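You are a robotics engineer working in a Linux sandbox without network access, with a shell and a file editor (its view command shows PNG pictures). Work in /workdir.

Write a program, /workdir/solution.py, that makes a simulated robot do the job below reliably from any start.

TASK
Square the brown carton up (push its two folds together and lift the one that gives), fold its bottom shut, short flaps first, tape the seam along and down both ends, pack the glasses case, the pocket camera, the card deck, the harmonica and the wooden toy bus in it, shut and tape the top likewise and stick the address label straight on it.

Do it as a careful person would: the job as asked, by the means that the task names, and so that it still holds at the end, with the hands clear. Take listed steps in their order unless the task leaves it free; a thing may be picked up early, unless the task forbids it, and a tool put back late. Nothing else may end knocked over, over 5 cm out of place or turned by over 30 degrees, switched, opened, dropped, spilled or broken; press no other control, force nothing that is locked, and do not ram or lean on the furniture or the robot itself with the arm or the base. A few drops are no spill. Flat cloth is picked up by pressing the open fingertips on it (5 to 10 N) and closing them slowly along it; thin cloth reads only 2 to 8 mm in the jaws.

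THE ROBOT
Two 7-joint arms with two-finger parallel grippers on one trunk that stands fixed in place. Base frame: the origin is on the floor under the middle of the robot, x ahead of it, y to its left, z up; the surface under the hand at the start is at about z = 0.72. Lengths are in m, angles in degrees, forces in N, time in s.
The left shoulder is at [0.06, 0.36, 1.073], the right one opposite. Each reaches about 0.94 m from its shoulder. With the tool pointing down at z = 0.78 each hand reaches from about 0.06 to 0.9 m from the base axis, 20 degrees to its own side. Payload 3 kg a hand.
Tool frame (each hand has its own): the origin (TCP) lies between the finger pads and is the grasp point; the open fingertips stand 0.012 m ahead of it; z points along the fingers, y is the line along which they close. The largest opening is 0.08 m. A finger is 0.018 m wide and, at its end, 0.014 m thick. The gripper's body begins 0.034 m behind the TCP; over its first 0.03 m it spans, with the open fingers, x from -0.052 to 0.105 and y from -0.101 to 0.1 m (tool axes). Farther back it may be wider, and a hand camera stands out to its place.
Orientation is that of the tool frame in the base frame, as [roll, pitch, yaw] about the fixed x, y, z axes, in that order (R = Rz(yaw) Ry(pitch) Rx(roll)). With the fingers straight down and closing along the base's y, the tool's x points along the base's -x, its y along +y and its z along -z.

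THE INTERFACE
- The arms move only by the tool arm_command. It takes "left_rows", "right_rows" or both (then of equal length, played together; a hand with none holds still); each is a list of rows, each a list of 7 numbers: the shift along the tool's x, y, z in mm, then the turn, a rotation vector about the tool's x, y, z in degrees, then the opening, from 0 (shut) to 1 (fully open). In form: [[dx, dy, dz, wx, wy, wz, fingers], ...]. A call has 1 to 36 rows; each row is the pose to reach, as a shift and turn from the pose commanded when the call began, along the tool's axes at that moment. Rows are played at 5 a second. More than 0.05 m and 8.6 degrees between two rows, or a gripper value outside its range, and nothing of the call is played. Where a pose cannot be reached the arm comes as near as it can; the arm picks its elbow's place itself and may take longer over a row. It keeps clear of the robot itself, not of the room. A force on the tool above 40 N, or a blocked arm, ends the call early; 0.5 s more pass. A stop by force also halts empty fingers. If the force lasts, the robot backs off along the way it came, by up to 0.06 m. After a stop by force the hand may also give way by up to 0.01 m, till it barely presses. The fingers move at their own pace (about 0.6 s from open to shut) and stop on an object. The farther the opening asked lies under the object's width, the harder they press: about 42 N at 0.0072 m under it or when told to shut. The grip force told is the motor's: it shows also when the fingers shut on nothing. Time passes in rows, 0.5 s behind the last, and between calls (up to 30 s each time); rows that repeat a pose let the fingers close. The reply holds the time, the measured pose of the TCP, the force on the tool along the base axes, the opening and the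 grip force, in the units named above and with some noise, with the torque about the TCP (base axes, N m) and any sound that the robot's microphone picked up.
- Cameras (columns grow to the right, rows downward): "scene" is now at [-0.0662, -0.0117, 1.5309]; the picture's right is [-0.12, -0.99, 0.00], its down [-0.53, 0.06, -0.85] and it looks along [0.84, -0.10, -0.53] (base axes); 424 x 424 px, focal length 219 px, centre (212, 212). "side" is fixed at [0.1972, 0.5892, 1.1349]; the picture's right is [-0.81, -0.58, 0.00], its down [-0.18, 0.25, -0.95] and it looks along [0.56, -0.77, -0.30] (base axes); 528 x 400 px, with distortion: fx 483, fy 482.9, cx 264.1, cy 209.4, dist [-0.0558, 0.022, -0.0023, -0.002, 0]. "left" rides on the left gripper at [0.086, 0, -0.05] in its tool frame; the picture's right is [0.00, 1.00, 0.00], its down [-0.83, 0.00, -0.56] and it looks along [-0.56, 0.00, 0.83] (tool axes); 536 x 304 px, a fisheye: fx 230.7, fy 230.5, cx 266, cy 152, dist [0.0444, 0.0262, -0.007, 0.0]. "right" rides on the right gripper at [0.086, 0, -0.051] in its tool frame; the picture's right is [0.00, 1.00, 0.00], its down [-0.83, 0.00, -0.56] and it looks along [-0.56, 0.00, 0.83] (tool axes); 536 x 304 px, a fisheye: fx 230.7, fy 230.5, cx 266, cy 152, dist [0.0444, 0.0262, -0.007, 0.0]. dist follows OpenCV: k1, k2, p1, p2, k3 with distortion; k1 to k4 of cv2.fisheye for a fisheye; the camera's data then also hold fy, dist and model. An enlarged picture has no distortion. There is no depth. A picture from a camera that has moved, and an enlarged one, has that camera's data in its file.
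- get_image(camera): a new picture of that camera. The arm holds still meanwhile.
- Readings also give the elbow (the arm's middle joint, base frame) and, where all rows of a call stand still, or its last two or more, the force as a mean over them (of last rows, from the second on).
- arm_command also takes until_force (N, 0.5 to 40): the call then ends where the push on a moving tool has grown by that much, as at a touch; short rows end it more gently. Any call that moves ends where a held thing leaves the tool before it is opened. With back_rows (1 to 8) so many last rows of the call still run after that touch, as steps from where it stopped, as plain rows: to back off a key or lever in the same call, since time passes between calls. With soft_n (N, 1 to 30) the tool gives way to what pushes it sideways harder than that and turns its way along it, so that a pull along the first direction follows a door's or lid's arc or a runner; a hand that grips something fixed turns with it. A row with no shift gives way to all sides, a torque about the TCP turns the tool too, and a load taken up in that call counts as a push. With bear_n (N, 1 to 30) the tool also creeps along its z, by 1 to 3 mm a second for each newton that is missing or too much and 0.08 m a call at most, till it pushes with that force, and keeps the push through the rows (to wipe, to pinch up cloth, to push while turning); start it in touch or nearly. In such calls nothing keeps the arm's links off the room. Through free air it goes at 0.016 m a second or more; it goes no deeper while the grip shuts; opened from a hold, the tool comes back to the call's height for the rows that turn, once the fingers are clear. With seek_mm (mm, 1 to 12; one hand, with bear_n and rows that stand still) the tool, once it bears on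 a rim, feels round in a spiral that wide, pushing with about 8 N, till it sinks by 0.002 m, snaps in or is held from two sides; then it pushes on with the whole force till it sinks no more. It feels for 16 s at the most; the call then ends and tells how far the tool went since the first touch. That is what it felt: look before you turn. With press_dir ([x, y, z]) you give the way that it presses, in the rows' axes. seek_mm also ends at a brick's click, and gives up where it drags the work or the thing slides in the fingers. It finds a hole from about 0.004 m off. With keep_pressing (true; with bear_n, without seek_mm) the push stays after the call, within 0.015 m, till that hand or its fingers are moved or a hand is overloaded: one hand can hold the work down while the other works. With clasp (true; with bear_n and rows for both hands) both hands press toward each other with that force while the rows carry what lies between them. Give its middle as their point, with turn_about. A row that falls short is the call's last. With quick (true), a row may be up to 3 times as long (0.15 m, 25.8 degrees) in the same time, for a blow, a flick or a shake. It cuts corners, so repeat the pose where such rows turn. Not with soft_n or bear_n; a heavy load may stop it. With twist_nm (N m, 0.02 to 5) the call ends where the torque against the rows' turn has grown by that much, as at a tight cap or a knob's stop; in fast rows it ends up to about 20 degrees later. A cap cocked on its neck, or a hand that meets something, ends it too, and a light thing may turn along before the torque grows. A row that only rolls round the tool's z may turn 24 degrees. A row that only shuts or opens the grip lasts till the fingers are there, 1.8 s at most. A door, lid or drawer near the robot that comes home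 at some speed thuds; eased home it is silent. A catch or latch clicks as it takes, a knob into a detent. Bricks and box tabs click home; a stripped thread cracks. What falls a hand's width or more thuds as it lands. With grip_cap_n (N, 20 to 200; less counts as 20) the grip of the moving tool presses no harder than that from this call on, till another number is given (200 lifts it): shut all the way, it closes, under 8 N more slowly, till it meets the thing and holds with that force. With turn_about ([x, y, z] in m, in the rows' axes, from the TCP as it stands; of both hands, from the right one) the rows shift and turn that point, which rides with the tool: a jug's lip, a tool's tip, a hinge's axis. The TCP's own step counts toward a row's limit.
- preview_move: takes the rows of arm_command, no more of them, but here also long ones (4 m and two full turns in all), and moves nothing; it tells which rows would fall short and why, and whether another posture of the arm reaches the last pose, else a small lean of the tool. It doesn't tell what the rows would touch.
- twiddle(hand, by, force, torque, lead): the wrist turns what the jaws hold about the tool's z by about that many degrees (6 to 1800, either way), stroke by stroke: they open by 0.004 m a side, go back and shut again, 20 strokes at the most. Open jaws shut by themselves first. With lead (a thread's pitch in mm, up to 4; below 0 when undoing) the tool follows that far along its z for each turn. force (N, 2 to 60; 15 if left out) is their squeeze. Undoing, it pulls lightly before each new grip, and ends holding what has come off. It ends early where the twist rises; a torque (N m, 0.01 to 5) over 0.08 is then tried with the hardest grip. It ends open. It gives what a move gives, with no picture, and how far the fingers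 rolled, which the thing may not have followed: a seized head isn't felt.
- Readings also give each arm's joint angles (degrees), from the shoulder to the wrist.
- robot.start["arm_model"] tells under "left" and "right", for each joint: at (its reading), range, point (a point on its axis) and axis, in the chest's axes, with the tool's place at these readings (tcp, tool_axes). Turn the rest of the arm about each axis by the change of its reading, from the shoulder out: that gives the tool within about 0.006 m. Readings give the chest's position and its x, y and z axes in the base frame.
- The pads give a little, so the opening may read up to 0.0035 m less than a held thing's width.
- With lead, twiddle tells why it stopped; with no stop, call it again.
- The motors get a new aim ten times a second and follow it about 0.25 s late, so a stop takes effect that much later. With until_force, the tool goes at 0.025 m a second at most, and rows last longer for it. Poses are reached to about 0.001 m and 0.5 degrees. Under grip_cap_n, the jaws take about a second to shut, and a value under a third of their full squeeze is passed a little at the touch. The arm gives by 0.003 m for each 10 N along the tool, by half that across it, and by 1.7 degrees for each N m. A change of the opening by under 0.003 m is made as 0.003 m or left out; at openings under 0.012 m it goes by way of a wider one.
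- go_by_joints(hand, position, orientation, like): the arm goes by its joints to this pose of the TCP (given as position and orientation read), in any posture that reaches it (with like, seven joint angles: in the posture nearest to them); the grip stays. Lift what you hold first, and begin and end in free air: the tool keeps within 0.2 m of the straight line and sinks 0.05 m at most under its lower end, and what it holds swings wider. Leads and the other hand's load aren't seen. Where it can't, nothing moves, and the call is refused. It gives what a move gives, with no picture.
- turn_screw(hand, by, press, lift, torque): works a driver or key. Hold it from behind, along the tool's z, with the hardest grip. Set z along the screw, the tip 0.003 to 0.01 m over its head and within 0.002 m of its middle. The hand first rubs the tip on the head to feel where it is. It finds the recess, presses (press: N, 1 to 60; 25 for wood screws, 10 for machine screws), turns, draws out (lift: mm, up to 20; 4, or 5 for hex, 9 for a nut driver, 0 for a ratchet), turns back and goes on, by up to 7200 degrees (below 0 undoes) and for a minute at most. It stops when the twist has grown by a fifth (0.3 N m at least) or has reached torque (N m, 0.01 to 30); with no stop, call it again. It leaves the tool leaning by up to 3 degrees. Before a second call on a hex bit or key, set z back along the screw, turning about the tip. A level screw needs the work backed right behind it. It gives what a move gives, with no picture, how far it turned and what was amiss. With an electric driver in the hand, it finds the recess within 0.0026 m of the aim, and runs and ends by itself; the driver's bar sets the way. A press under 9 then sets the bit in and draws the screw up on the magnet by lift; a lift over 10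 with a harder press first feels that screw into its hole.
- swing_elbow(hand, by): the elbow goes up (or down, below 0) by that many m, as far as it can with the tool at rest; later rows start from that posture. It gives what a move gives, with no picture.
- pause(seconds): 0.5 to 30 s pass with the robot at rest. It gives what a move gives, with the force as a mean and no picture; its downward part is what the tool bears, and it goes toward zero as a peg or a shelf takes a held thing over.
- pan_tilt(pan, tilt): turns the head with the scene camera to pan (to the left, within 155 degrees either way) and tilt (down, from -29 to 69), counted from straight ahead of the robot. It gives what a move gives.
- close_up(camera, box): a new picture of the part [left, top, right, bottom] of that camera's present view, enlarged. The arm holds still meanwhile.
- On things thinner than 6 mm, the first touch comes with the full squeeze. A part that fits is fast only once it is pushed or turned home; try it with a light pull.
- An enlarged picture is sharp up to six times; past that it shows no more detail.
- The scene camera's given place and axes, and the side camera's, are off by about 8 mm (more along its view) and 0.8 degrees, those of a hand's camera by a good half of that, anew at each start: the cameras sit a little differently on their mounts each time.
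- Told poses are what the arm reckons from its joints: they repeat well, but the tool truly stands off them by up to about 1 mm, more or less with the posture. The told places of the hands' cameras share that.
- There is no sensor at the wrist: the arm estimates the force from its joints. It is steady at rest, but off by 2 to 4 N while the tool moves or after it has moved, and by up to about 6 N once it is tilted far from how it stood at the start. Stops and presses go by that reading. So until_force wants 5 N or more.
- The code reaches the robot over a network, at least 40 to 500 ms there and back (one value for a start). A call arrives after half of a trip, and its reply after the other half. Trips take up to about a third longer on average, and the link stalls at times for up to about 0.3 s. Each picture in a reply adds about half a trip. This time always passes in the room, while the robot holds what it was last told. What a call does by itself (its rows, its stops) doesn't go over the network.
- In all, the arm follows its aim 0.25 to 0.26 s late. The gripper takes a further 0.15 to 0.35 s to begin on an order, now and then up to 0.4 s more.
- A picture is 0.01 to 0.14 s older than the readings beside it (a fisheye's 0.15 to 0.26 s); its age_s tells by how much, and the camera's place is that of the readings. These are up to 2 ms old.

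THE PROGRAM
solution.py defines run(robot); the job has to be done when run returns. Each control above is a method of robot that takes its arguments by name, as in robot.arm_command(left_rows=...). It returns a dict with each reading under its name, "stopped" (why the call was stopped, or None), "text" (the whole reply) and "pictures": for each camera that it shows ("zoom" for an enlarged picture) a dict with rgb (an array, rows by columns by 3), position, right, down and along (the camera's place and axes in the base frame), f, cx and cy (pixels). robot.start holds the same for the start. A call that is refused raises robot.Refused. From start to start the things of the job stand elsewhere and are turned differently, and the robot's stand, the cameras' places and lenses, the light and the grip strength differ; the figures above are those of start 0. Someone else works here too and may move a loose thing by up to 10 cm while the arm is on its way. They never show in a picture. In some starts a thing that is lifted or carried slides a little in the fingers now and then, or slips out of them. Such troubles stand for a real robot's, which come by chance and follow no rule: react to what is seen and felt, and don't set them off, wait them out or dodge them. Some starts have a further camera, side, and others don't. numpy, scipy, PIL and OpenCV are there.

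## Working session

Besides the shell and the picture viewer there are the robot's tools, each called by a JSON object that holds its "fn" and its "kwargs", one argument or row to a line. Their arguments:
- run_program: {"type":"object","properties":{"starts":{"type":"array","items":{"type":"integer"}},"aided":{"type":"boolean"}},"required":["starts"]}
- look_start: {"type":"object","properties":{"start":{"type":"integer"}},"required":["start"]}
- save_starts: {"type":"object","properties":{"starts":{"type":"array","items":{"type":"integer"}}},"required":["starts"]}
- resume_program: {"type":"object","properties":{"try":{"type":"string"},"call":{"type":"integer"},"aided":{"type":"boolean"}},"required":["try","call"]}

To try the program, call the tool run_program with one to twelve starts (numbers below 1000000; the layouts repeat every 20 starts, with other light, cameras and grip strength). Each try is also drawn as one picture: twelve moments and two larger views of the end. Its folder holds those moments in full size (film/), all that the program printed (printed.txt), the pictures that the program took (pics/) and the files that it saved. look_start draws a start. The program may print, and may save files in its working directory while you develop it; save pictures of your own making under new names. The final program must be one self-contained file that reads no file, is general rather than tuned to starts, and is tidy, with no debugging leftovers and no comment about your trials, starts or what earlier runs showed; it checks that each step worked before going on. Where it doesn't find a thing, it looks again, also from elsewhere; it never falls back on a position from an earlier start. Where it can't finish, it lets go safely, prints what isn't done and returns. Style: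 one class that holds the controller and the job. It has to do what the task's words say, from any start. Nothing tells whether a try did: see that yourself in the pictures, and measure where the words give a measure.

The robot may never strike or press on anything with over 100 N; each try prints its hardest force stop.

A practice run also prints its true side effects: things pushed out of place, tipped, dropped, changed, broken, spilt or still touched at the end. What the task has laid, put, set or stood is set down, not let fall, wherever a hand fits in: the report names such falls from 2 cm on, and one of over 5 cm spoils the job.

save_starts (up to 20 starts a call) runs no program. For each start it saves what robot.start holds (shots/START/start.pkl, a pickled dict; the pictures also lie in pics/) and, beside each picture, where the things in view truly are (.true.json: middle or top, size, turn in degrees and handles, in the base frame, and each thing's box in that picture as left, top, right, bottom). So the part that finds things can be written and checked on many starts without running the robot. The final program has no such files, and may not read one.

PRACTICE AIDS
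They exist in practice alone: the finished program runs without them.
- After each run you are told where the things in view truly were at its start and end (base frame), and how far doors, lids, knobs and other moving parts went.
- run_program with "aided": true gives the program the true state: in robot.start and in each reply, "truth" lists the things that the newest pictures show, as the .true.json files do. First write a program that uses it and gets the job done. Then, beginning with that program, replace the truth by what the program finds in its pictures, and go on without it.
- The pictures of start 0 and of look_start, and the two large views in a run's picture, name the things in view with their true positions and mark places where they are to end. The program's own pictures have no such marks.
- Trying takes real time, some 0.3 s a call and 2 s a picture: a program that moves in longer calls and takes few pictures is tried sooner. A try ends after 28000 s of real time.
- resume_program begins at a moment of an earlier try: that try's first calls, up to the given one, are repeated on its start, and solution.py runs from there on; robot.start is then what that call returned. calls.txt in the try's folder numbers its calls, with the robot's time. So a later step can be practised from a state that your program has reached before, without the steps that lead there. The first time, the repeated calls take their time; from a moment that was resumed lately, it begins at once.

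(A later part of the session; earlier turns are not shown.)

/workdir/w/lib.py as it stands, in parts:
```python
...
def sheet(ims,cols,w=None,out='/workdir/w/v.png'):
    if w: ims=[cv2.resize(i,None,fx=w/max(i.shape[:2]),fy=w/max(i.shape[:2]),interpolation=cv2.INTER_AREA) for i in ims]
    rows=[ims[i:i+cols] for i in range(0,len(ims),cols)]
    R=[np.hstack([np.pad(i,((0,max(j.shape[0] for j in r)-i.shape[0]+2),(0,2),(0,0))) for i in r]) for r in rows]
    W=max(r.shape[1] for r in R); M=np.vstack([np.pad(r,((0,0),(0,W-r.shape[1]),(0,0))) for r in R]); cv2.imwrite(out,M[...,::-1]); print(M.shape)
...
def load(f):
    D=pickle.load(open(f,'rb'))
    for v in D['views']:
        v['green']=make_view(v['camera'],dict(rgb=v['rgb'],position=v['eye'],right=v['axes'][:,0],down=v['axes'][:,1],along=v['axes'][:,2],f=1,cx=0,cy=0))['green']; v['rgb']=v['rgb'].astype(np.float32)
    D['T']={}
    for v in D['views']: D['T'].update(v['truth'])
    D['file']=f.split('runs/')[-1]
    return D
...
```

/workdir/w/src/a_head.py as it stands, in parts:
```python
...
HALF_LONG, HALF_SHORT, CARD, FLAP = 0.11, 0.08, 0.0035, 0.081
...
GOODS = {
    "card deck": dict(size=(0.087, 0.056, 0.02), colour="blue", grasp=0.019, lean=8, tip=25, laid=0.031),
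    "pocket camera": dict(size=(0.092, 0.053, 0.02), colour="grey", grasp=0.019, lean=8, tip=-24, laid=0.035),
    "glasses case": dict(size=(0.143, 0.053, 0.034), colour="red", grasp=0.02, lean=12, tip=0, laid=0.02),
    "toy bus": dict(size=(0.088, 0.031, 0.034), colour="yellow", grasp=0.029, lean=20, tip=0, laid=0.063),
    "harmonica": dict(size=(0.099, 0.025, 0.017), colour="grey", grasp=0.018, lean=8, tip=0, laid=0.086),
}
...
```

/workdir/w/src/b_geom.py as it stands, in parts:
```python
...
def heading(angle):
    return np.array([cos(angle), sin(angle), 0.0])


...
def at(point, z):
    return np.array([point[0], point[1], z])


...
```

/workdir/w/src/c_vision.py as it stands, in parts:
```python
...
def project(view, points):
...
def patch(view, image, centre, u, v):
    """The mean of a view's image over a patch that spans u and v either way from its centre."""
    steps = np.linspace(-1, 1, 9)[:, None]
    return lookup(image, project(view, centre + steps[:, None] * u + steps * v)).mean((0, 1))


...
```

```bash
cd /workdir; sed -n 480,990p w/src/d_job.py | head -c 29500
```

```text
    def swing(self, place):
        """Pinch a standing flap and carry the carton round by it, or drag it when it is packed."""
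        by_long = self.carton[[5, 7]].max() > 45
        side = wrap(self.carton[2] + 90, 240) if by_long else wrap(self.carton[2], 120)
        turned = wrap(place[2] - self.carton[2])
        radius, height = (WALL_SHORT, CREASE_LONG) if by_long else (WALL_LONG, CREASE_SHORT)
        fold = self.carton[4 + round((side - self.carton[2] - 90) / 90) % 4]
        lift = 0.0 if self.packed else 0.04 if self.form == "inverted" else 0.012
        start, end = self.crease(height), at(place, self.crease(height)[2])

        def pinch(part, opening, fold=0.0, raised=0.0):
            direction = side + turned * part
            position = (start + (end - start) * part + heading(direction) * (radius - 0.065 * sin(fold))
                        + UP * (0.065 * cos(fold) + raised))
            return position, rz(direction - (270 if by_long else 90)) @ DOWN, opening

        wide = 0.45 + abs(fold) / 140
        self.move(self.parked("left"), pinch(0, wide, fold, 0.08))
        self.move(right=pinch(0, wide, fold), step=0.02, until_force=10)
        self.move(right=[pinch(0, wide + (0.25 - wide) * part, fold * (1 - part)) for part in np.linspace(0, 1, 9)])
        self.set_fingers("right", 0.0, 5, grip_cap_n=20)
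        self.move(right=pinch(0, 0.0, 0, lift), step=0.012)
        self.move(right=[pinch(part, 0.0, 0, lift) for part in np.linspace(0, 1, 19)])
        self.move(right=pinch(1, 0.0), step=0.007)
        self.move(right=[pinch(1, 0.2)] * 3 + [pinch(1, 0.2 + 0.05 * k, fold * k / 6) for k in range(1, 7)])
        self.shift("right", UP * 0.06)
        self.carton[:3] = *place[:2], self.carton[2] + turned

    # Flaps.

    def fold_short_flaps(self):
        self.until(lambda: self.carton[[5, 7]].min() > 72, self.press_short_flaps)
        if self.carton[[5, 7]].min() < 83:
            self.press_short_flaps()
            self.see_carton()

    def press_short_flaps(self):
        """One finger of each hand folds a short flap and holds it well inside, so that it stays down."""
        along, across = self.face(90)

        def fingers(inward, height):
            poses = []
            for hand in HANDS:
                out = along * SIDE[hand]
                turn = frame(-out * sin(15) - UP * cos(15),
                             across * cos(15) + (out * cos(15) - UP * sin(15)) * sin(15))
                tip = self.crease(CREASE_SHORT) + out * (HALF_LONG - inward) + UP * height - across * 0.005
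                poses.append((tip - turn @ [0, -0.047 * np.sign(turn[:, 1] @ out), 0.012], turn, 1.0))
            return poses

        self.move(*fingers(-0.04, 0.12))
        self.move(*fingers(-0.025, 0.058), step=0.02, until_force=10)
        self.move_together([fingers(*row) for row in tween(
            [(-0.025, 0.058), (-0.012, 0.056), (0.002, 0.055), (0.017, 0.05), (0.028, 0.04), (0.034, 0.028),
             (0.038, 0.014), (0.038, 0.002), (0.038, -0.008)], 16)])
        self.move_together([fingers(0.037, -0.025), fingers(0.0315, -0.0345)], step=0.0035)
        self.wait(30 if self.packed else 15)
        self.move(*fingers(0.03, 0.11), step=0.03)
        self.carton[[5, 7]] = 85

    def spread_long_flaps(self):
        self.until(lambda: self.carton[[4, 6]].max() < -22, self.bend_long_flaps)

    def bend_long_flaps(self):
        """Bend the long flaps outward by their edges, to make room for the hand."""
        along, across = self.face(0)

        def fingers(angle, standoff=0.0):
            poses = []
            for hand in HANDS:
                out, turn = across * SIDE[hand], grasp_turn(self.carton[2] + 90 * SIDE[hand], 55)
                edge = (self.crease() - along * 0.03 * SIDE[hand] + out * (HALF_SHORT + FLAP * sin(angle))
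                        + UP * FLAP * cos(angle))
                poses.append((edge + turn @ [0.009 + standoff, 0, 0.005], turn, 0.0))
            return poses

        start = max(-self.carton[[4, 6]].max(), 0)
        self.move(*[moved(pose, UP * 0.04) for pose in fingers(start, 0.015)])
        self.move_together([fingers(start, 0.015)] + [fingers(angle) for angle in np.linspace(start, 68, 13)])
        self.wait()
        self.move_together([fingers(angle, 0.003) for angle in range(68, 15, -10)] + [fingers(15, 0.03)])
        self.carton[[4, 6]] = -36

    def fold_long_flaps(self):
        self.until(lambda: self.carton[[4, 6]].min() > 82, self.press_long_flaps, self.see_held_carton)

    def press_long_flaps(self):
        """Fold both long flaps at once; the left hand ends astride the seam and holds them shut."""
        along, across = self.face(0)
        turns = {"left": grasp_turn(self.carton[2] + 135, 45), "right": grasp_turn(self.carton[2] + 115, -48)}

        def finger(hand, offset, radius, angle, press, opening=0.0):
            out = across * SIDE[hand]
            normal = out * cos(angle) + UP * sin(angle)
            point = (self.crease() + along * offset + out * (WALL_SHORT - radius * sin(angle))
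                     + UP * radius * cos(angle) + normal * CARD / 2)
            return touching(point, normal, turns[hand], press, opening)

        def fingers(angle, press):
            return (finger("left", -0.045, 0.068, angle, press),
                    finger("right", -0.035, np.interp(angle, [50, 90], [0.068, 0.045]), angle, press))

        start = min(self.carton[[4, 6]].min() - 4, 0)
        self.move(*[moved(pose, UP * 0.11) for pose in fingers(start, -0.022)])
        self.move(*fingers(start, -0.022), step=0.02)
        self.move_together([fingers(angle, np.interp(angle, [-20, 0, 30, 80, 90], [-0.006, 0, 0.002, 0.002, 0.004]))
                            for angle in np.linspace(start, 90, int((90 - start) / 4))])
        self.move(left=[finger("left", -0.045 - 0.006 * k, 0.068 + 0.0027 * k, 90, 0.004, 0.125 * k) for k in range(1, 6)])
        self.shift("right", [0, -0.03, 0.05])
        self.shift("left", UP * -0.007)
        self.carton[4:] = 90

    def far_viewpoint(self):
        along, across = self.face(0)
        return self.crease() + along * 0.13 - across * 0.1 + UP * 0.1, rz(self.carton[2] + 160) @ DOWN, 1.0

    def see_held_carton(self):
        """Look at the carton with the right hand from two places while the left holds it."""
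        if self.force("left")[2] > 5:
            views = []
            for pose in (moved(self.viewpoint("right"), [-0.02, -0.02, -0.05]), self.far_viewpoint()):
                self.move(right=pose)
                self.wait()
                views.append(self.look("right"))
            if self.judge_carton(views + [self.look("scene", at(self.carton, self.floor + 0.1), 0.56)]):
                return
            self.back_off()
        self.see_carton()

    # Tape.

    def tape_seam(self):
        def strip():
            if self.force("left")[2] < 5:
                self.press_long_flaps()
                self.see_held_carton()
            self.take_gun()
            self.draw_tape()
            self.set_down(*self.load)

        def return_gun():
            self.take_gun()
            self.set_down(*self.load)

        self.taped, self.gun_home = False, None
        self.until(lambda: self.taped, strip, self.see_tape, tries=4)
        self.until(lambda: np.linalg.norm(self.place_of("tape gun")[:2] - self.gun_home[0][:2]) < 0.02
                   and cos(self.places["tape gun"][2] - self.gun_home[0][2]) > cos(10), return_gun)

    def take_gun(self):
        """Take the tape gun by its handle; it belongs where it was first taken."""
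        def grip():
            place = self.places["tape gun"]
            return at(place, self.floor + GUN_GRIP_HEIGHT) + heading(place[2]) * GUN_GRIP, grasp_turn(place[2], -20), 0.7

        self.approach("right", "tape gun", lambda place: (at(place, 1.02) + [0.05, 0, 0], grasp_turn(65, 12), 1.0), grip, 0.12)
        self.gun_home = self.gun_home or (self.places["tape gun"], grip())
        self.take("right", "tape gun", grip(), 0.021, 200)
        self.load = *self.load[:2], *self.gun_home

    def gun_pose(self, along, height, tilt, strain=0.0, aside=0.0):
        """The right hand's pose with the roller so far toward the robot from the top's middle, and so high.

        With a strain the hand turns on by that angle, so that the jaws spring the roller against a wall.
        At the ends the gun stands a few degrees askew, which keeps the arm's joints off their limits.
        """
        travel = -heading(self.carton[2])
        handle, blade = travel * sin(tilt) - UP * cos(tilt), -travel * cos(tilt) - UP * sin(tilt)
        skew = np.interp(tilt, [-55, -25, -10, 8], [max(GUN_NEAR_HEADING - self.carton[2], 1.5), 0, 0, self.far_skew])
        gun = rz(skew) @ np.column_stack([handle, blade, np.cross(handle, blade)])
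        along += np.sign(along) * 0.022 * abs(sin(skew))
        roller = self.crease(CREASE_LONG + CARD / 2) + travel * along + UP * height + [0, -aside, 0]
        return roller - gun @ GUN_ROLLER - handle * self.gun_slide, gun @ grasp_turn(-strain, -20), 0.0

    def roll_gun(self, *keys, step=0.006):
        """Move the roller on through keys of gun_pose."""
        poses = []
        for key in np.array(keys):
            change = key - self.roller
            count = int(np.ceil(max(np.hypot(*change[:2]) / step, abs(change[2:].sum()) / 3, 1)))
            poses += [self.gun_pose(*row) for row in tween([self.roller, key], count)]
            self.roller = key
        self.move(right=poses)

    def draw_tape(self):
        """Roll one strip up the far end, along the seam and down the near end, where it is cut."""
        along, across = self.face(0)
        self.gun_slide, self.far_skew, self.roller = 0.0, 0.0, np.array([-0.145, 0.03, 0, 0])
        tail, tilt, strain = -0.0425 if self.packed else -0.05, 20, 0
        while tilt > 8 and stretch("right", *self.gun_pose(-0.135, tail, tilt, 3)[:2]) > 0.708:
            self.far_skew, tilt = (self.far_skew - 1, tilt) if self.far_skew > -5 else (self.far_skew, tilt - 1)
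        self.move(right=[moved(self.pose["right"], [-0.02, 0.02, 0.18]), self.gun_pose(-0.13, 0.08, -25, 0, 0.15),
                         self.gun_pose(*self.roller)])
        self.roll_gun((-0.135, tail, tilt, 0), step=0.015)
        self.sounds.clear()
        self.roll_gun((-0.119, tail, tilt, 0), step=0.003)
        while "rip" not in self.sounds and strain < 8:
            strain += 2
            self.roll_gun((-0.119, tail, tilt, strain))
        self.roll_gun((-0.119, tail, tilt, strain + 4), (-0.119, -0.006, tilt, strain + 4))
        self.roll_gun((-0.124, -0.006, tilt, 0), (-0.125, 0.012, tilt - 5, 0), (-0.108, 0.021, -10, 0))
        self.gun_slide = 0.0035 - self.bear_down("right", self.gun_pose(-0.108, 0.0115, -10), 9)
        self.roller[1] = 0.008
        self.roll_gun((-0.01, 0.008, -10, 0))
        hold = touching(self.crease(CREASE_LONG + CARD / 2) + across * 0.055, UP, grasp_turn(self.carton[2] + 95, 50),
                        opening=0.9)
        self.move(left=[moved(self.pose["left"], UP * 0.03), moved(hold, UP * 0.02)])
        self.bear_down("left", hold, 23)
        self.roll_gun((0.07, 0.008, -15, 0), (0.106, 0.008, -25, 0))
        self.roll_gun((0.112, 0.014, -45, 0), (0.126, 0.012, -62, 0), (0.131, 0, -68, 0), (0.13, -0.007, -70, 0))
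        self.roll_down(tail)
        self.roll_gun((0.124, tail, -70, 0), (0.135, tail, -68, 0))
        self.roll_gun((0.135, 0.03, -55, 0), (0.13, 0.09, -35, 0), step=0.02)
        self.raise_elbow("right")
        self.move(right=self.gun_pose(0.08, 0.09, -35, 0, 0.15))
        self.move(left=[moved(hold, [0, 0.03, 0.05]), self.parked("left")])

    def roll_down(self, tail):
        """Roll down the near end with enough force to lay the tape, and too little to shift the carton."""
        def key(height, push):
            return 0.1255 - min(push, 0.006), height, -70, -max(push - 0.006, 0) / 0.0016

        self.wait()
        free, push = self.force("right"), 0.001
        for height in np.linspace(-0.007, tail, 4):
            for _ in range(4):
                self.roll_gun(key(height, push), step=0.004)
                missing = 7 - (free - self.force("right")) @ heading(self.carton[2])
                if abs(missing) < 1 or missing > 0 and push >= 0.013:
                    break
                push = min(push + np.clip(missing / 2000, -0.003, 0.003), 0.013)

    def see_tape(self):
        """Look whether the flaps stay shut, and whether the strip runs along the seam and down both ends."""
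        self.move(self.parked("left"), self.raised("right", self.floor + 0.3))
        self.move(right=self.far_viewpoint())
        self.wait()
        ends = {1: self.look("right"), -1: self.look("scene", self.crease(0.03), 0.32)}
        above = self.see_carton()[0]
        along, across = self.face(0)
        top = self.crease(CREASE_LONG + CARD / 2)
        marks = [stripe(above, top + along * offset, along, across) for offset in np.linspace(-0.09, 0.09, 5)]
        marks += [stripe(view, top + along * end * (HALF_LONG + CARD) - UP * 0.03, UP, across) for end, view in ends.items()]
        self.taped = self.carton[[4, 6]].min() > 80 and min(marks) > 0.12

    # The goods.

    def surroundings(self, name):
        return planes_of(self.carton_solids() + self.obstacles(name))

    def plan_grasp(self, hand, name, place, to_pack=False, margin=0.0):
        """The most upright and central grasp that is in reach and clear of everything, or None.

        A thing that is to be packed with this grasp has to be held in its middle, at the packing tilt.
        """
        good, others, target = GOODS[name], self.surroundings(name), sum(thing_bodies(name, place, self.floor), [])
        opening = min(1.0, (good["size"][1] + 0.03) / 0.08)
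        points, corners, own = np.vstack(hand_points(opening)), edge_points(target), planes_of(target)
        leans, options = {0, 4, -4, 8, -8, good["lean"], -good["lean"]}, []
        choices = ([15], [0], [0]) if to_pack else ([15, 0, 30, 38, 45, 52, -20], range(-24, 25, 6), [0, 0.1, 0.2, 0.3])
        for flip, lean, tilt, skew, offset in product((0, 180), leans, *choices):
            direction = wrap(place[2], 90 * SIDE[hand]) + flip
            turn = grasp_turn(direction + skew, tilt, lean)
            height = max(good["grasp"], 0.003 - (points @ turn[2]).min())
            position = at(place, self.floor + height) + heading(direction) * offset * good["size"][0]
            options.append((abs(lean) + abs(tilt - 15) / 4 + abs(skew) / 2 + flip / 60 + 50 * offset,
                            (position, turn, opening)))
        best, least, inner = None, np.inf, planes_of(hand_solids(opening))
        for cost, pose in sorted(options, key=lambda option: option[0]):
            if cost < least:
                cost += strain_of(hand, *pose[:2])
            if cost < least:
                room = min(clearance((corners - pose[0]) @ pose[1], inner).min(), finger_room(pose, own))
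                cost += 2500 * max(0.006 - room, 0) + crowding(hand, pose, others, margin) if room > 0 else np.inf
                cost += 30 * sum(np.linalg.norm(pose[0] - p) < 0.012 and np.allclose(pose[1], turn, atol=0.1)
                                 for p, turn, _ in self.stopped_grasps)
            if cost < least:
                best, least = pose, cost
        return best

    def ways_out(self, name, place, others):
        """The shifts that give a thing more room on the board, the best first."""
        points, options = edge_points(obstacle(name, place, self.floor)), []
        start = clearance(points, others)
        for angle, distance in product(range(0, 360, 15), (0.025, 0.045, 0.065)):
            shift = heading(place[2] + angle) * distance
            rooms = np.array([clearance(points + shift * part, others) for part in np.linspace(0.2, 1, 5)])
            spread = np.abs((points + shift - at(self.board, 0)) @ rz(self.board[2]))[:, :2].max(0)
            gain = np.mean(np.minimum(rooms[-1], 0.07) - np.minimum(start, 0.07)) - 0.15 * shift[0]
            if gain > 0.003 and rooms.min() > min(start.min(), 0.004) - 0.001 and np.all(spread < self.board[3:] / 2):
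                options.append((gain, shift))
        return [shift for _, shift in sorted(options, key=lambda option: -option[0])]

    def plan_drag(self, hand, name, place):
        """The pose in which shut fingers press on a thing and the shift that slides it into the open, or None.

        The press has to reach the board within the thing's base, or it tips. Fingers that trail would slip.
        """
        size, axes, others = np.array(GOODS[name]["size"]), rz(place[2]), self.surroundings(name)
        turns = [about(heading(place[2] + toward), lean) @ grasp_turn(place[2] + yaw) for yaw in range(0, 360, 90)
                 for lean, toward in [(0, 0), *product((8, 20, 35), range(0, 360, 90))]]
        costs = [np.abs(split_turn(hand, turn)) @ [0.25, 0.25, 0, 0.015] for turn in turns]
        for shift in self.ways_out(name, place, others):
            best, least = None, np.inf
            for tip in size * list(product((0, -0.2, 0.2, -0.32, 0.32), (0, -0.3, 0.3, -0.55, 0.55), [1])):
                lever = np.abs(tip + unit(shift) @ axes * 0.7 * size[2])[:2]
                for turn, cost in zip(turns, costs + 600 * lever.sum()):
                    if cost < least and turn[:, 2] @ unit(shift) > -0.19 and all(lever < size[:2] * (0.24, 0.5) + 0.008):
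                        pose = touching(at(place, self.floor) + axes @ tip, UP, turn)
                        for on in (moved(pose, shift * part) for part in (0, 0.5, 1) if cost < least):
                            cost += (crowding(hand, on, others, -0.001) + strain_of(hand, *on[:2])) / 3
                        if cost < least:
                            best, least = pose, cost
            if best:
                return *best, shift
        return None

    def aim(self, hand, name, plan):
        """Bring a hand to one of the goods; returns what plan gives for the place where the thing then lies."""
        def planned():
            pose = plan(hand, name, self.places[name])
            if pose is None:
                del self.places[name]
                raise RuntimeError("no clear way to the " + name)
            return pose

        def lookout(place):
            position, turn = planned()[:2]
            return at(position, self.floor + 0.26), turn, 1.0

        other = HANDS[hand == "left"]
        self.move_hand(other, moved(self.parked(other), [0, 0.16, -0.08] if other == "left" else [0, 0, 0]))
        self.approach(hand, name, lookout, planned, 0.11)
        return planned()

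    def drag_clear(self, name):
        """Slide a thing into the open by a fingertip on its top."""
        hand = next((hand for hand in HANDS if self.plan_drag(hand, name, self.places[name])), "left")
        *pose, shift = self.aim(hand, name, self.plan_drag)
        self.move_hand(hand, moved(pose, UP * 0.05))
        self.move_hand(hand, moved(pose, UP * 0.008), step=0.01, until_force=10)
        self.bear_down(hand, pose, 5)
        with suppress(RuntimeError):
            self.shift(hand, shift, step=0.004, until_force=10)
        self.shift(hand, UP * 0.07)
        self.move_hand(hand, self.raised(hand, self.floor + 0.26))
        self.places[name] = self.places[name] + shift

    def bring_over(self, hand, name):
        """Set a thing down where the right hand can take it for packing."""
        position, turn, opening = self.aim(hand, name, self.plan_grasp)
        place, width, others = self.places[name], GOODS[name]["size"][1], self.surroundings(name)
        front = self.board[0] - self.board[3] / 2 + width / 2 + 0.012
        spots = [np.array([front + x, y, 100.0]) for x in np.arange(0, 0.2, 0.01) for y in np.arange(0.0, 0.2, 0.01)]
        for spot in sorted(spots, key=lambda spot: np.hypot(spot[0] - 0.58, spot[1] - 0.09)):
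            if (clearance(edge_points(obstacle(name, spot, self.floor + 0.002)), others).min() > 0.02
                    and self.plan_grasp("right", name, spot, True, 0.003)):
                break
        else:
            raise RuntimeError("no room to hand the %s over" % name)
        swing = rz(wrap(spot[2] - np.degrees(np.arctan2(turn[1, 1], turn[0, 1])) + 90))
        end = at(spot, position[2]) + swing @ at(position[:2] - place[:2], 0), swing @ turn, opening
        self.take(hand, name, (position, turn, opening), width, 20)
        if place[1] > self.carton[1] + 0.15:
            self.move_hand(hand, moved(end, UP * 0.06, 0.0))
        else:
            self.move_hand(hand, self.raised(hand, self.floor + 0.26))
        self.set_down(hand, name, spot, end)

    def pack(self, name):
        def attempt():
            place = self.place_of(name)
            if not self.plan_grasp("right", name, place, True, 0.002):
                hand = next((hand for hand in HANDS if self.plan_grasp(hand, name, place, False, 0.002)), None)
                if hand is None:
                    return self.drag_clear(name)
                self.bring_over(hand, name)
            pose = self.aim("right", name, lambda *where: self.plan_grasp(*where, to_pack=True))
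            self.take("right", name, pose, GOODS[name]["size"][1], 20)
            self.lay_in(name, pose[0][2] - self.floor)

        self.until(lambda: name in self.packed, attempt, tries=9)

    def lay_in(self, name, grasp_height):
        """Lay the held thing across the carton; those that lie at its ends are tipped in and pushed home."""
        good, along = GOODS[name], self.face(90)[0]
        tip, laid = good["tip"], good["laid"] + grasp_height - good["grasp"]

        def inside(lean, height, opening, offset=0.0):
            position = self.crease(CARD / 2 - CREASE_SHORT) + along * (offset - 0.0785 * sin(lean)) + UP * height
            return position, rz(self.carton[2] - 90) @ rx(-lean) @ ry(15) @ DOWN, opening

        self.move(right=[(at(self.pose["right"][0], inside(0, 0.25, 0)[0][2]), *self.pose["right"][1:]),
                         inside(0, 0.25, 0.0), inside(0, 0.2, 0.0)])
        self.raise_elbow("right")
        self.move(right=inside(0, max(laid + 0.015, 0.08), 0.0), step=0.015, until_force=12)
        self.move(right=inside(tip, laid + 0.015, 0.0), step=0.012, turn=4)
        self.lower("right", inside(tip, laid, 0.0))
        opening = min(1.0, (self.gap("right") + 0.013) / 0.08)
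        self.set_fingers("right", opening)
        self.load = None
        self.packed.append(name)
        self.move(right=inside(tip, laid + 0.035, opening), step=0.015)
        if tip:
            end = -np.sign(tip)
            self.move(right=[inside(0, 0.085, opening)] + [inside(0, 0.085, 0.0)] * 3 + [inside(11 * end, 0.06, 0.0)])
            self.move(right=inside(11 * end, 0.031, 0.0), step=0.008)
            self.move(right=[inside(11 * end * (1 - k), 0.031, k, 0.002 * end * k) for k in np.linspace(0.1, 1, 10)])
            self.move(right=[inside(0, 0.031, 1.0, 0.002 * end), inside(0, 0.085, 0.8)])
        self.move(right=inside(0, 0.16, 0.8), step=0.025)
        self.wait()
        there = self.see_inside(name)
        self.move(right=inside(0, 0.25, 1.0))
        if not there:
            self.packed.remove(name)
            if not self.search(name):
                self.packed.append(name)

    def see_inside(self, name):
        """Whether a thing's colour shows where it was laid in the carton."""
        good, (along, across), view = GOODS[name], self.face(90), self.look("right")
        height = good["size"][2] + (2 * CARD if good["tip"] else CARD + good["laid"] - good["grasp"])
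        top = at(self.carton, self.floor + height) - along * np.sign(good["tip"]) * 0.081
        return patch(view, colour_layer(view, good["colour"]), top, along * 0.008, across * 0.03) > 0.1

    # The label.

    def stick_label(self):
        def attempt():
            self.peel_label()
            self.lay_label()

        self.until(lambda: self.labelled, attempt, self.see_label)

    def label_centre(self):
        along, across = self.face(0)
        return self.crease(CREASE_LONG + CARD / 2) - along * 0.035 + across * 0.04

    def label_finger(self, offset, aside, lean):
        """The left fingertips on the laid label, coming from as far behind it as the arm reaches."""
        along, across = self.face(0)
        poses = [touching(self.label_centre() + along * offset + across * aside, UP, grasp_turn(self.carton[2] + skew, lean))
                 for skew in range(95, 126, 2)]
        return next((pose for pose in poses if stretch("left", *pose[:2]) < 0.703), poses[-1])

    def label_pose(self, hinge, direction, angle, gap, depth=0.019):
        """The right hand with its lower finger under the label's end, bent up by an angle about a hinge."""
        turn = rz(direction) @ ry(-33) @ rz(90) @ DOWN
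        edge = (hinge + (UP * sin(angle) - heading(direction) * cos(angle)) * LABEL_LENGTH / 3
                - heading(direction + 90) * LABEL_PINCH)
        return edge + turn[:, 2] * (depth - 0.012) + turn[:, 1] * np.sign(turn[2, 1]) * gap / 2, turn, gap / 0.08

    def peel_label(self):
        """Get a finger under the label's free end, bend it up, pinch it and lift the label off."""
        def pose(angle=0.0, gap=0.04):
            place = self.places["label"]
            hinge = at(place, self.floor + LABEL_HEIGHT) - heading(place[2]) * (LABEL_LENGTH / 6)
            return self.label_pose(hinge, place[2], angle, gap, 0.017)

        self.move(left=self.parked("left"))
        self.approach("right", "label", lambda place: (at(place, 1.0) - [0.03, 0, 0], grasp_turn(45, 8), 1.0), pose, 0.12)
        back = heading(self.places["label"][2]) * -0.012
        self.move(right=moved(pose(), back + UP * 0.04))
        self.move(right=moved(pose(), back - UP * 0.004), step=0.01, until_force=10)
        self.move(right=moved(pose(), UP * -0.004), step=0.004)
        self.move(right=[pose(angle, np.interp(angle, [0, 30, 57], [0.04, 0.025, 0.013]))
                         for angle in np.linspace(0, 57, 11)])
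        self.move(right=[pose(57, gap) for gap in (0.009, 0.005, 0.002, 0, 0, 0, 0)], grip_cap_n=20)
        self.shift("right", UP * 0.04, step=0.005)
        self.shift("right", [-0.03, 0, 0.12], step=0.012)

    def lay_label(self):
        """Lay the label along one top flap, far end first, and press it down all over."""
        along, across = self.face(0)
        centre = self.label_centre()

        def pose(angle, gap=0.0):
            hinge = (centre + along * LABEL_LENGTH / 2 + UP * 0.001
                     + (UP * sin(angle) - along * cos(angle)) * LABEL_LENGTH * 2 / 3)
            return self.label_pose(hinge, self.carton[2], 57, gap)

        self.move(right=moved(pose(65), UP * 0.04))
        self.move(right=moved(pose(65), UP * 0.01), step=0.01)
        self.move(right=[pose(angle) for angle in np.linspace(65, 0, 15)])
        hold = self.label_finger(0.033, 0.024, 72)
        self.move(left=[moved(hold, across * 0.08 + UP * 0.1), moved(hold, UP * 0.02)])
        self.bear_down("left", hold, 7)
        self.move(right=[pose(0, gap) for gap in (0.013, 0.013, 0.013, 0.02, 0.02)])
        self.shift("right", self.pose["right"][1][:, 2] * -0.04, step=0.004)
        self.move(right=[moved(self.pose["right"], [0, -0.1, 0.08]), self.parked("right")])
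        for offset in (0.038, 0.0, -0.038):
            press = self.label_finger(offset, 0.0, 45)
            self.move(left=[moved(self.pose["left"], UP * 0.025), moved(press, UP * 0.025)])
            self.bear_down("left", press, 9)
        self.shift("left", UP * 0.06)

    def see_label(self):
        """Look whether the label lies on its flap from end to end: it is paler than the other flap."""
        views, (along, across) = self.see_carton()[:2], self.face(0)
        pale = np.mean([[[patch(view, colour_layer(view, "grey"), self.label_centre() + along * offset - across * aside,
                                along * 0.012, across * 0.012) for offset in (-0.038, 0, 0.038)]
                         for aside in (0.0, 0.095)] for view in views], 0)
        self.labelled = (pale[0] - pale[1]).min() > 0.25


def run(robot):
    CartonJob(robot).run()
```

```bash
cd /workdir; cat w/t22.py; cat w/dev.py; cat w/lib.py; cat w/sum.py; cat w/ed.py
```

```text
exec(open('/workdir/w/lib.py').read())
ims=[]; rows={}
for f in sorted(glob.glob('/workdir/runs/08[12]*/v*_inside.pkl')):
    D=pickle.load(open(f,'rb')); name=D['packed'][-1]; v=D['views'][0]
    g=make_view(v['camera'],dict(rgb=v['rgb'],position=v['eye'],right=v['axes'][:,0],down=v['axes'][:,1],along=v['axes'][:,2],f=1,cx=0,cy=0)); v=dict(v,rgb=g['rgb'],green=g['green'])
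    good=GOODS[name]; along,across=heading(D['carton'][2]),heading(D['carton'][2]+90)
    height = good["size"][2] + (2 * CARD if good["tip"] else CARD + good["laid"] - good["grasp"])
    top = at(D['carton'], D['floor'] + height) - along * np.sign(good["tip"]) * 0.081
    c=patch(v,v['rgb'],top,along*.008,across*.03); ref=patch(v,v['rgb'],at(D['carton'],D['floor']+.005)+along*.025,along*.008,across*.03)
    rows.setdefault(name,[]).append('%.2f'%patch(v,colour_layer(v,good['colour']),top,along*.008,across*.03))
    if name=='pocket camera':
        print(f[14:26],c.astype(int),ref.astype(int))
        if len(ims)<6 and any(k in f for k in('start9','start10','start12','start13','start6','start4')):
            im=(255*(v['rgb']/255)**.7).astype(np.uint8)
            for a in(-1,1):
                for b in(-1,1): cv2.circle(im,tuple(project(v,top+along*.008*a+across*.03*b).astype(int).tolist()),2,(0,255,255),-1)
            ims.append(im[40:,60:480])
for k,r in rows.items(): print(k,*r)
sheet(ims,3)


# ======================================================================= development wrapper
import sys, pickle, base64, time, traceback
np.set_printoptions(precision=4, suppress=True, linewidth=200)
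NAMES = {'toy bus': 'wooden toy bus', 'tape gun': 'red tape gun', 'label': 'address label'}
LOG = open('log.txt', 'w')
def log(*a): print(*a, file=LOG, flush=True)
def things(t):
    t = t or []; t = t['things'] if isinstance(t, dict) else t
    return {x['name']: x for x in t}
class Spy:
    def __init__(s, robot, calls): s.r, s.start, s.Refused, s.calls, s.truth, s.pic = robot, robot.start, robot.Refused, calls, {}, None
    def __getattr__(s, name):
        def call(**k):
            try: r = getattr(s.r, name)(**k)
            except s.Refused as e: log('REFUSED', name, e); raise
            s.calls += 1
            if r.get('pictures'): s.truth = things(r.get('truth')); s.pic = list(r['pictures'].values())[0]; log(s.calls, name, k.get('camera')); return r
            who = [f.name for f in traceback.extract_stack()[:-1] if f.name not in ('play', 'move', 'move_hand', 'move_together', 'shift', 'wait', 'set_fingers', 'call', '<lambda>')][-1]
            o = '%d %s%s t=%.0f' % (s.calls, who, ':wait' if name == 'pause' else '', r.get('t', -1))
            for h in HANDS:
                if h + '_position' in r and (h + '_rows' in k or name == 'pause' or k.get('hand') == h):
                    o += ' |%s p%s F%s g%.4f' % (h[0], np.round(r[h + '_position'], 4), np.round(r[h + '_contact_force'], 0), r[h + '_finger_gap'])
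                    if who in ('roll_gun', 'bear_down'): o += ' T%s' % np.round(r[h + '_torque'], 2)
                    if name != 'pause': o += ' q' + ','.join('%d' % q for q in r[h + '_joint angles'])
            extra = [l for l in r['text'].split('\n') if l and not l.startswith(('t:', 'left_', 'right_', 'chest', 'head pan', 'left joints allow', 'right joints allow', 'stops so far', 'hardest press'))]
            log(o + (' ## ' + ' / '.join(extra)[:260] if extra else ''))
            return r
        return call
def true_place(T, name):
    t = T.get(NAMES.get(name, name))
    if not t: return None
    c, yaw = np.array(t['centre']), t['yaw']
    if name == 'tape gun': yaw = wrap(yaw); c = c + rz(yaw) @ [-.048, -.017, 0]
    elif name == 'label': yaw = wrap(yaw, 0, 90)
    else: yaw = wrap(yaw + 90 * (t['size'][0] < t['size'][1]), 90)
    return np.array([c[0], c[1], yaw])
def true_carton(T, expected, floor):
    g = lambda n: np.array(T['brown carton' + n]['centre']) if 'brown carton' + n in T else None
    F, B, L, R = g(''), g(' back wall'), g(' left wall'), g(' right wall')
    walls = [T[k] for k in ('brown carton left wall', 'brown carton right wall', 'brown carton back wall') if k in T]
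    corner = walls[0]['now'] if walls else 90
    if F is None or (B is None and (L is None or R is None)): log('   truth incomplete', [k for k in T if 'carton' in k]); return None, None
    c = (F + B) / 2 if B is not None else (L + R) / 2
    yaw = T['brown carton']['yaw']
    if F[2] < floor + 0.02: return 'lying', np.r_[c[:2], wrap(yaw + 90), corner, 0, 0, 0, 0]
    form = 'inverted' if c[2] > floor + 0.09 else 'upright'
    az = wrap(np.degrees(np.arctan2(*(L - R)[1::-1])) if L is not None and R is not None else yaw, expected[2])
    v = np.r_[c[:2], az, 90, expected[4:]]
    if B is not None:
        d = (B - F) @ rz(az); v[3] = wrap(np.degrees(np.arctan2(d[1], d[0])), 90)
    for n, t in T.items():
        if 'flap' in n and 'carton' in n and 'now' in t and t['pivot'][2] > c[2]:
            d = (np.array(t['pivot']) - c) @ rz(az)
            v[4 + ((1 if d[0] < 0 else 3) if ('left' in n or 'right' in n) else (0 if d[1] > 0 else 2))] = t['now']
    return form, v
class Dev(CartonJob):
    def __init__(s, robot):
        spy = Spy(robot, CALLS)
        if STATE: super().__init__(spy); s.__dict__.update(pickle.loads(base64.b64decode(STATE))); s.last_seen = s.last_seen or (s.form, s.carton.copy())
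        else: super().__init__(spy); s.serial = 0
        if s.scene is not None: s.scene['green'] = np.zeros(s.scene['shape'], np.float32)
        s.stage = ''
    def steps(s):
        def wrapped(k, name, step):
            def go():
                s.stage = k; log('=====', k, name, 'calls', s.robot.calls)
                d = {a: b for a, b in s.__dict__.items() if a != 'robot'}; d['reading'] = {a: b for a, b in s.reading.items() if a not in ('pictures', 'truth', 'arm_model')}
                if s.scene is not None: d['scene'] = dict(s.scene, rgb=None, green=None, shape=s.scene['green'].shape, blind=[])
                pickle.dump((s.robot.calls, d), open('state_%02d.pkl' % k, 'wb'))
                step()
            return go
        return [(n, wrapped(k, n, f)) for k, (n, f) in enumerate(super().steps()) if FIRST <= k <= LAST]
    def look(s, camera, centre=None, size=None):
        v = super().look(camera, centre, size); v['truth'] = s.robot.truth; v['call'] = s.robot.calls; v['hands'] = {h: s.measured(h) for h in HANDS}; SEEN.append(v); del SEEN[:-8]; return v
    def keep(s, tag, views, **k):
        s.serial += 1
        pickle.dump(dict(tag=tag, stage=s.stage, floor=s.floor, form=s.form, carton=s.carton, places=s.places, board=s.board, packed=s.packed,
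                         views=[dict(v, rgb=v['rgb'].astype(np.uint8), green=None) for v in views], **k), open('v%03d_%s.pkl' % (s.serial, tag), 'wb'))
        T = {}
        for v in views: T.update(v['truth'])
        return T
    def study(s, views):
        s.keep('survey', views); t = time.process_time(); ok = super().study(views); log('   floor %.4f board' % s.floor, s.board, 'carton', s.carton[:3] if ok else None, '%.1fs' % (time.process_time() - t)); return ok
    def take_stock(s, views):
        if s.stage: s.keep('stock', views)
        return super().take_stock(views)
    def touch_floor(s):
        a = s.floor; super().touch_floor(); log('   floor %.4f -> %.4f' % (a, s.floor))
    def find(s, name, views, centre, reach):
        T = {}
        for v in views: T.update(v.get('truth') or {})
        if len(views) < 3: s.keep('find', views, name=name, centre=centre, reach=reach)
        t = true_place(T, name); ok = super().find(name, views, centre, reach); p = s.places.get(name)
        log('   found' if ok else '   NOT FOUND', name, p, 'ERR', None if t is None or p is None else np.round([*(p - t)[:2] * 1e3, wrap((p - t)[2])], 1), 'truth %s' % T[NAMES.get(name, name)] if not ok and t is not None else ''); return ok
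    def judge_carton(s, views):
        T = s.keep('carton', views); form, v = true_carton(T, s.carton, s.floor) if T else (None, None); del SHARES[:]
        t = time.process_time(); ok = super().judge_carton(views)
        if form: v = true_carton(T, s.carton, s.floor)[1]
        log('   seen carton' if ok else '   NO CARTON', s.form, np.round(s.carton, 3), 'shares', np.round(SHARES, 2), 'ERR', form, None if v is None else np.round((s.carton - v) * [1e3, 1e3, 1, 1, 1, 1, 1, 1], 1), '%.1fs' % (time.process_time() - t)); return ok
    def report(s, T, *names):
        for n in names:
            t = T.get(NAMES.get(n, n))
            if t: log('   truth', n, t['centre'], 'yaw', t['yaw'], 'tilt', t['tilt'], t.get('foot_top_z'))
    def see_tape(s):
        del SEEN[:], MARKS[:]; super().see_tape(); s.keep('tape', SEEN[:2]); log('   TAPE', s.taped, np.round(MARKS, 2), ''.join(w[0] for w in s.sounds if w in ('rip', 'snap')))
    def see_inside(s, name):
        del SEEN[:]; ok = super().see_inside(name); log('   inside', name, ok, np.round(PATCHES[-1], 2)); s.report(s.keep('inside', SEEN[:1]), *s.packed); return ok
    def see_label(s):
        del PATCHES[:]; super().see_label(); log('   LABEL', s.labelled, np.round(PATCHES, 2)); s.report(s.robot.truth, 'label', 'brown carton')
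    def back_off(s):
        log('   TROUBLE', s.stage, repr(sys.exc_info()[1])[:200]); super().back_off()
SHARES, SEEN, _fit_carton, _calibrate = [], [], fit_carton, calibrate
MARKS, PATCHES, _stripe, _patch = [], [], stripe, patch
def stripe(*a):
    r = _stripe(*a); MARKS.append(r); return r
def patch(*a):
    r = _patch(*a); PATCHES.append(r); return r
def fit_carton(*a):
    r = _fit_carton(*a); SHARES.append(r[1]); return r
def calibrate(*a):
    r = _calibrate(*a); log('   calibration share %.2f' % r[-1]); return r
def run(robot):
    try: Dev(robot).run()
    except Exception: log(traceback.format_exc()); raise
import pickle,glob,sys,time,warnings
warnings.filterwarnings('ignore')
for _f in sorted(glob.glob('/workdir/w/src/[a-d]_*.py')): exec(compile(open(_f).read(),_f,'exec'))
np.set_printoptions(precision=4,suppress=True,linewidth=180)
def things(t):
    t=t or []; t=t['things'] if isinstance(t,dict) else t
    return {x['name']:x for x in t}
def draw(view,solids,others=(),s=2,crop=None,g=0.8,polarity=1,plain=0.3):
    im=cv2.resize((255*(view['rgb']/255)**g).astype(np.uint8),None,fx=s,fy=s,interpolation=cv2.INTER_CUBIC)
    L=outline(view,solids,others)
    if len(L['points']):
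        px=(project(view,L['points'])+0.5)*s-0.5
        for p in px: cv2.circle(im,tuple(int(x) for x in np.round(p)),1,(0,255,255),-1)
        if crop:
            lo=np.maximum(px.min(0)-crop,0).astype(int); hi=(px.max(0)+crop).astype(int); im=im[lo[1]:hi[1],lo[0]:hi[0]]
    return im
def sheet(ims,cols,w=None,out='/workdir/w/v.png'):
    if w: ims=[cv2.resize(i,None,fx=w/max(i.shape[:2]),fy=w/max(i.shape[:2]),interpolation=cv2.INTER_AREA) for i in ims]
    rows=[ims[i:i+cols] for i in range(0,len(ims),cols)]
    R=[np.hstack([np.pad(i,((0,max(j.shape[0] for j in r)-i.shape[0]+2),(0,2),(0,0))) for i in r]) for r in rows]
    W=max(r.shape[1] for r in R); M=np.vstack([np.pad(r,((0,0),(0,W-r.shape[1]),(0,0))) for r in R]); cv2.imwrite(out,M[...,::-1]); print(M.shape)
def ortho(view,c,reach,z,cell=0.0005,tick=0.01,g=0.8):
    grid,P=plan_of([view],c,reach,z,lambda v:[v['green']],cell); im=lookup(view['rgb'],project(view,grid)); im=np.ascontiguousarray((255*(im/255)**g).astype(np.uint8)[::-1,::-1])
    H,W=im.shape[:2]; x1,y1=grid[-1,-1,:2]
    for x in np.arange(-40,41)*tick:
        for y in np.arange(-60,61)*tick:
            r,k=int(round((x1-c[0]-x)/cell)),int(round((y1-c[1]-y)/cell))
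            if 0<=r<H and 0<=k<W:
                im[r,k]=(0,255,255)
                if round(x/tick)%5==0 and round(y/tick)%5==0: cv2.circle(im,(k,r),2,(255,0,255),-1)
    return im
def load(f):
    D=pickle.load(open(f,'rb'))
    for v in D['views']:
        v['green']=make_view(v['camera'],dict(rgb=v['rgb'],position=v['eye'],right=v['axes'][:,0],down=v['axes'][:,1],along=v['axes'][:,2],f=1,cx=0,cy=0))['green']; v['rgb']=v['rgb'].astype(np.float32)
    D['T']={}
    for v in D['views']: D['T'].update(v['truth'])
    D['file']=f.split('runs/')[-1]
    return D
def log(*a): pass
exec('NAMES ='+open('/workdir/w/dev.py').read().split('NAMES =')[1].split('\n')[0])
exec('def true_place'+open('/workdir/w/dev.py').read().split('def true_place')[1].split('class Dev')[0])
#!/usr/bin/env python
"""sum.py run dirs: compact summary of the logs"""
import sys,re,numpy as np
for d in sys.argv[1:]:
    L=open(d+'/log.txt').read().split('\n'); print('##',d.split('/')[-1]); st=''; E=[]; F={}; sh=[]; big=[]
    for l in L:
        if l.startswith('====='): st=l.split()[1]
        m=re.search(r'ERR (?:\w+ )?\[(.*?)\]',l); e=np.array(m.group(1).split(),float) if m else None
        short=lambda l:re.sub(r'\s+',' ',re.sub(r'; the commanded.*','',l)).replace('[ ','[').replace(' ]',']')
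        if 'seen carton' in l:
            s=np.array(re.search(r'shares \[(.*?)\]',l).group(1).split(),float); sh.append(s.max())
            if e is not None:
                E.append(abs(e))
                if abs(e[:2]).max()>4.5 or abs(e[2:4]).max()>3 or abs(e[4:]).max()>8: print(' ',st,'carton err',e,s)
        elif 'found' in l and e is not None:
            if abs(e[:2]).max()>(12 if 'label' in l else 5) or abs(e[2])>5: print(' ',st,short(l)[:110])
        elif re.search('TROUBLE|NOT FOUND|NO CARTON|REFUSED|Error|TAPE|LABEL|truth label|inside .* False',l): print(' ',st,short(l)[:170])
        for m in re.finditer(r'\|(\w) p\[.*?\] F\[(.*?)\]',l):
            f=np.linalg.norm(np.array(m.group(2).split(),float))
            if f>30: big.append('%s:%s:%d'%(l.split()[0],l.split()[1],f))
        if '##' in l and re.search('thud|crack|short by|left the tool',l): print(' ',st,l.split()[0],l.split()[1],short(l.split('##')[1])[:120])
    print('  carton maxerr',np.round(np.max(E,0),1) if E else None,'min share %.2f'%min(sh+[9]),'big F',big[:6])
def edit(p,*pairs):
    p='/workdir/w/src/'+p if '/' not in p else p
    s=open(p).read()
    for a,b in pairs:
        assert s.count(a)==1,(s.count(a),a)
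        s=s.replace(a,b)
    open(p,'w').write(s)
def between(p,a,b,new):
    p='/workdir/w/src/'+p if '/' not in p else p
    s=open(p).read(); assert s.count(a)==1,(s.count(a),a); i=s.index(a); j=s.index(b,i) if b else len(s)
    open(p,'w').write(s[:i]+new+s[j:])
```

```bash
cd /workdir; cat > w/t23.py <<'EOF'
exec(open('/workdir/w/lib.py').read())
order=list(GOODS)
for d in sorted(glob.glob('/workdir/runs/08[125]*')):
    out=[]
    for f in sorted(glob.glob(d+'/v*_inside.pkl')):
        D=load(f); last=D['packed'][-1]; v=D['views'][0]
        along,across=heading(D['carton'][2]),heading(D['carton'][2]+90)
        for name in ('pocket camera','harmonica'):
            if order.index(name)-order.index(last) in (0,1):
                good=GOODS[name]
                height = good["size"][2] + (2 * CARD if good["tip"] else CARD + good["laid"] - good["grasp"])
                top = at(D['carton'], D['floor'] + height) - along * np.sign(good["tip"]) * 0.081
                rgb=cv2.GaussianBlur(v['rgb'],(0,0),1.0)
                pale=np.clip((rgb.min(-1)+3)/(rgb.max(-1)+3),0,1)
                out.append('%s%s %.2f'%(name[0],'+' if name==last else '-',patch(v,pale,top,along*.008,across*.03)))
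    print(d[-12:],*out)
EOF
OMP_NUM_THREADS=1 python w/t23.py
```

```text
/081_start22 p- 0.57 p+ 0.68 h- 0.09 h+ 0.74
s/081_start3 p- 0.46 p+ 0.62 h- 0.09 h+ 0.64
s/081_start8 p- 0.34 p+ 0.54
/082_start10 p- 0.37 p+ 0.53 h- 0.09 h+ 0.58
/082_start12 p- 0.41 p+ 0.51 h- 0.09 h+ 0.56
/082_start13 p- 0.43 p+ 0.60 h- 0.08 h+ 0.69
/082_start15 p- 0.49 p+ 0.68 h- 0.10 h+ 0.64
/082_start16 p- 0.46 p+ 0.65 h- 0.09 h+ 0.58
/082_start18 p- 0.45 p+ 0.54
/082_start20 p- 0.49 p+ 0.60 h- 0.08 h+ 0.66
/082_start21 p- 0.42 p+ 0.61 h- 0.10 h+ 0.66
s/082_start4 p- 0.43 p+ 0.56 h- 0.09 h+ 0.57
s/082_start6 p- 0.41 p+ 0.53 h- 0.09 h+ 0.57
s/082_start8 p- 0.36 p+ 0.55 h- 0.07 h+ 0.58
s/082_start9 p- 0.36 p+ 0.49 h- 0.06 h+ 0.57
/085_start18 h- 0.10
```

```bash
cd /workdir; cat > w/t23.py <<'EOF'
exec(open('/workdir/w/lib.py').read())
order=list(GOODS); ims=[]
for d in sorted(glob.glob('/workdir/runs/08[12]*')):
    out=[]
    for f in sorted(glob.glob(d+'/v*_inside.pkl')):
        D=load(f); last=D['packed'][-1]; v=D['views'][0]
        along,across=heading(D['carton'][2]),heading(D['carton'][2]+90)
        for name in ('pocket camera',):
            if order.index(name)-order.index(last) in (0,1):
                good=GOODS[name]
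                height = good["size"][2] + (2 * CARD if good["tip"] else CARD + good["laid"] - good["grasp"])
                top = at(D['carton'], D['floor'] + height) - along * np.sign(good["tip"]) * 0.081
                c=patch(v,v['rgb'],top,along*.008,across*.03)
                out.append('%s%s %s'%(name[0],'+' if name==last else '-',c.astype(int)))
                if d.endswith(('start22','start12','start9')):
                    im=(255*(v['rgb']/255)**.7).astype(np.uint8)
                    for a in(-1,1):
                        for b in(-1,1): cv2.circle(im,tuple(project(v,top+along*.008*a+across*.03*b).astype(int).tolist()),2,(0,255,255),-1)
                    ims.append(im)
    print(d[-12:],*out)
sheet(ims,2)
EOF
OMP_NUM_THREADS=1 python w/t23.py
```

```text
/081_start22 p- [53 46 31] p+ [26 23 17]
s/081_start3 p- [36 26 16] p+ [23 18 13]
s/081_start8 p- [25 16  7] p+ [19 14  9]
/082_start10 p- [30 19 10] p+ [22 15 10]
/082_start12 p- [40 27 15] p+ [26 18 12]
/082_start13 p- [36 25 15] p+ [34 27 19]
/082_start15 p- [30 22 14] p+ [16 13 10]
/082_start16 p- [32 23 14] p+ [20 16 11]
/082_start18 p- [38 27 17] p+ [24 18 12]
/082_start20 p- [48 37 23] p+ [27 22 15]
/082_start21 p- [28 20 11] p+ [29 24 17]
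s/082_start4 p- [33 23 13] p+ [21 15 10]
s/082_start6 p- [34 23 13] p+ [22 16 10]
s/082_start8 p- [26 16  8] p+ [24 18 12]
s/082_start9 p- [37 24 12] p+ [29 21 14]
(918, 1076, 3)
```

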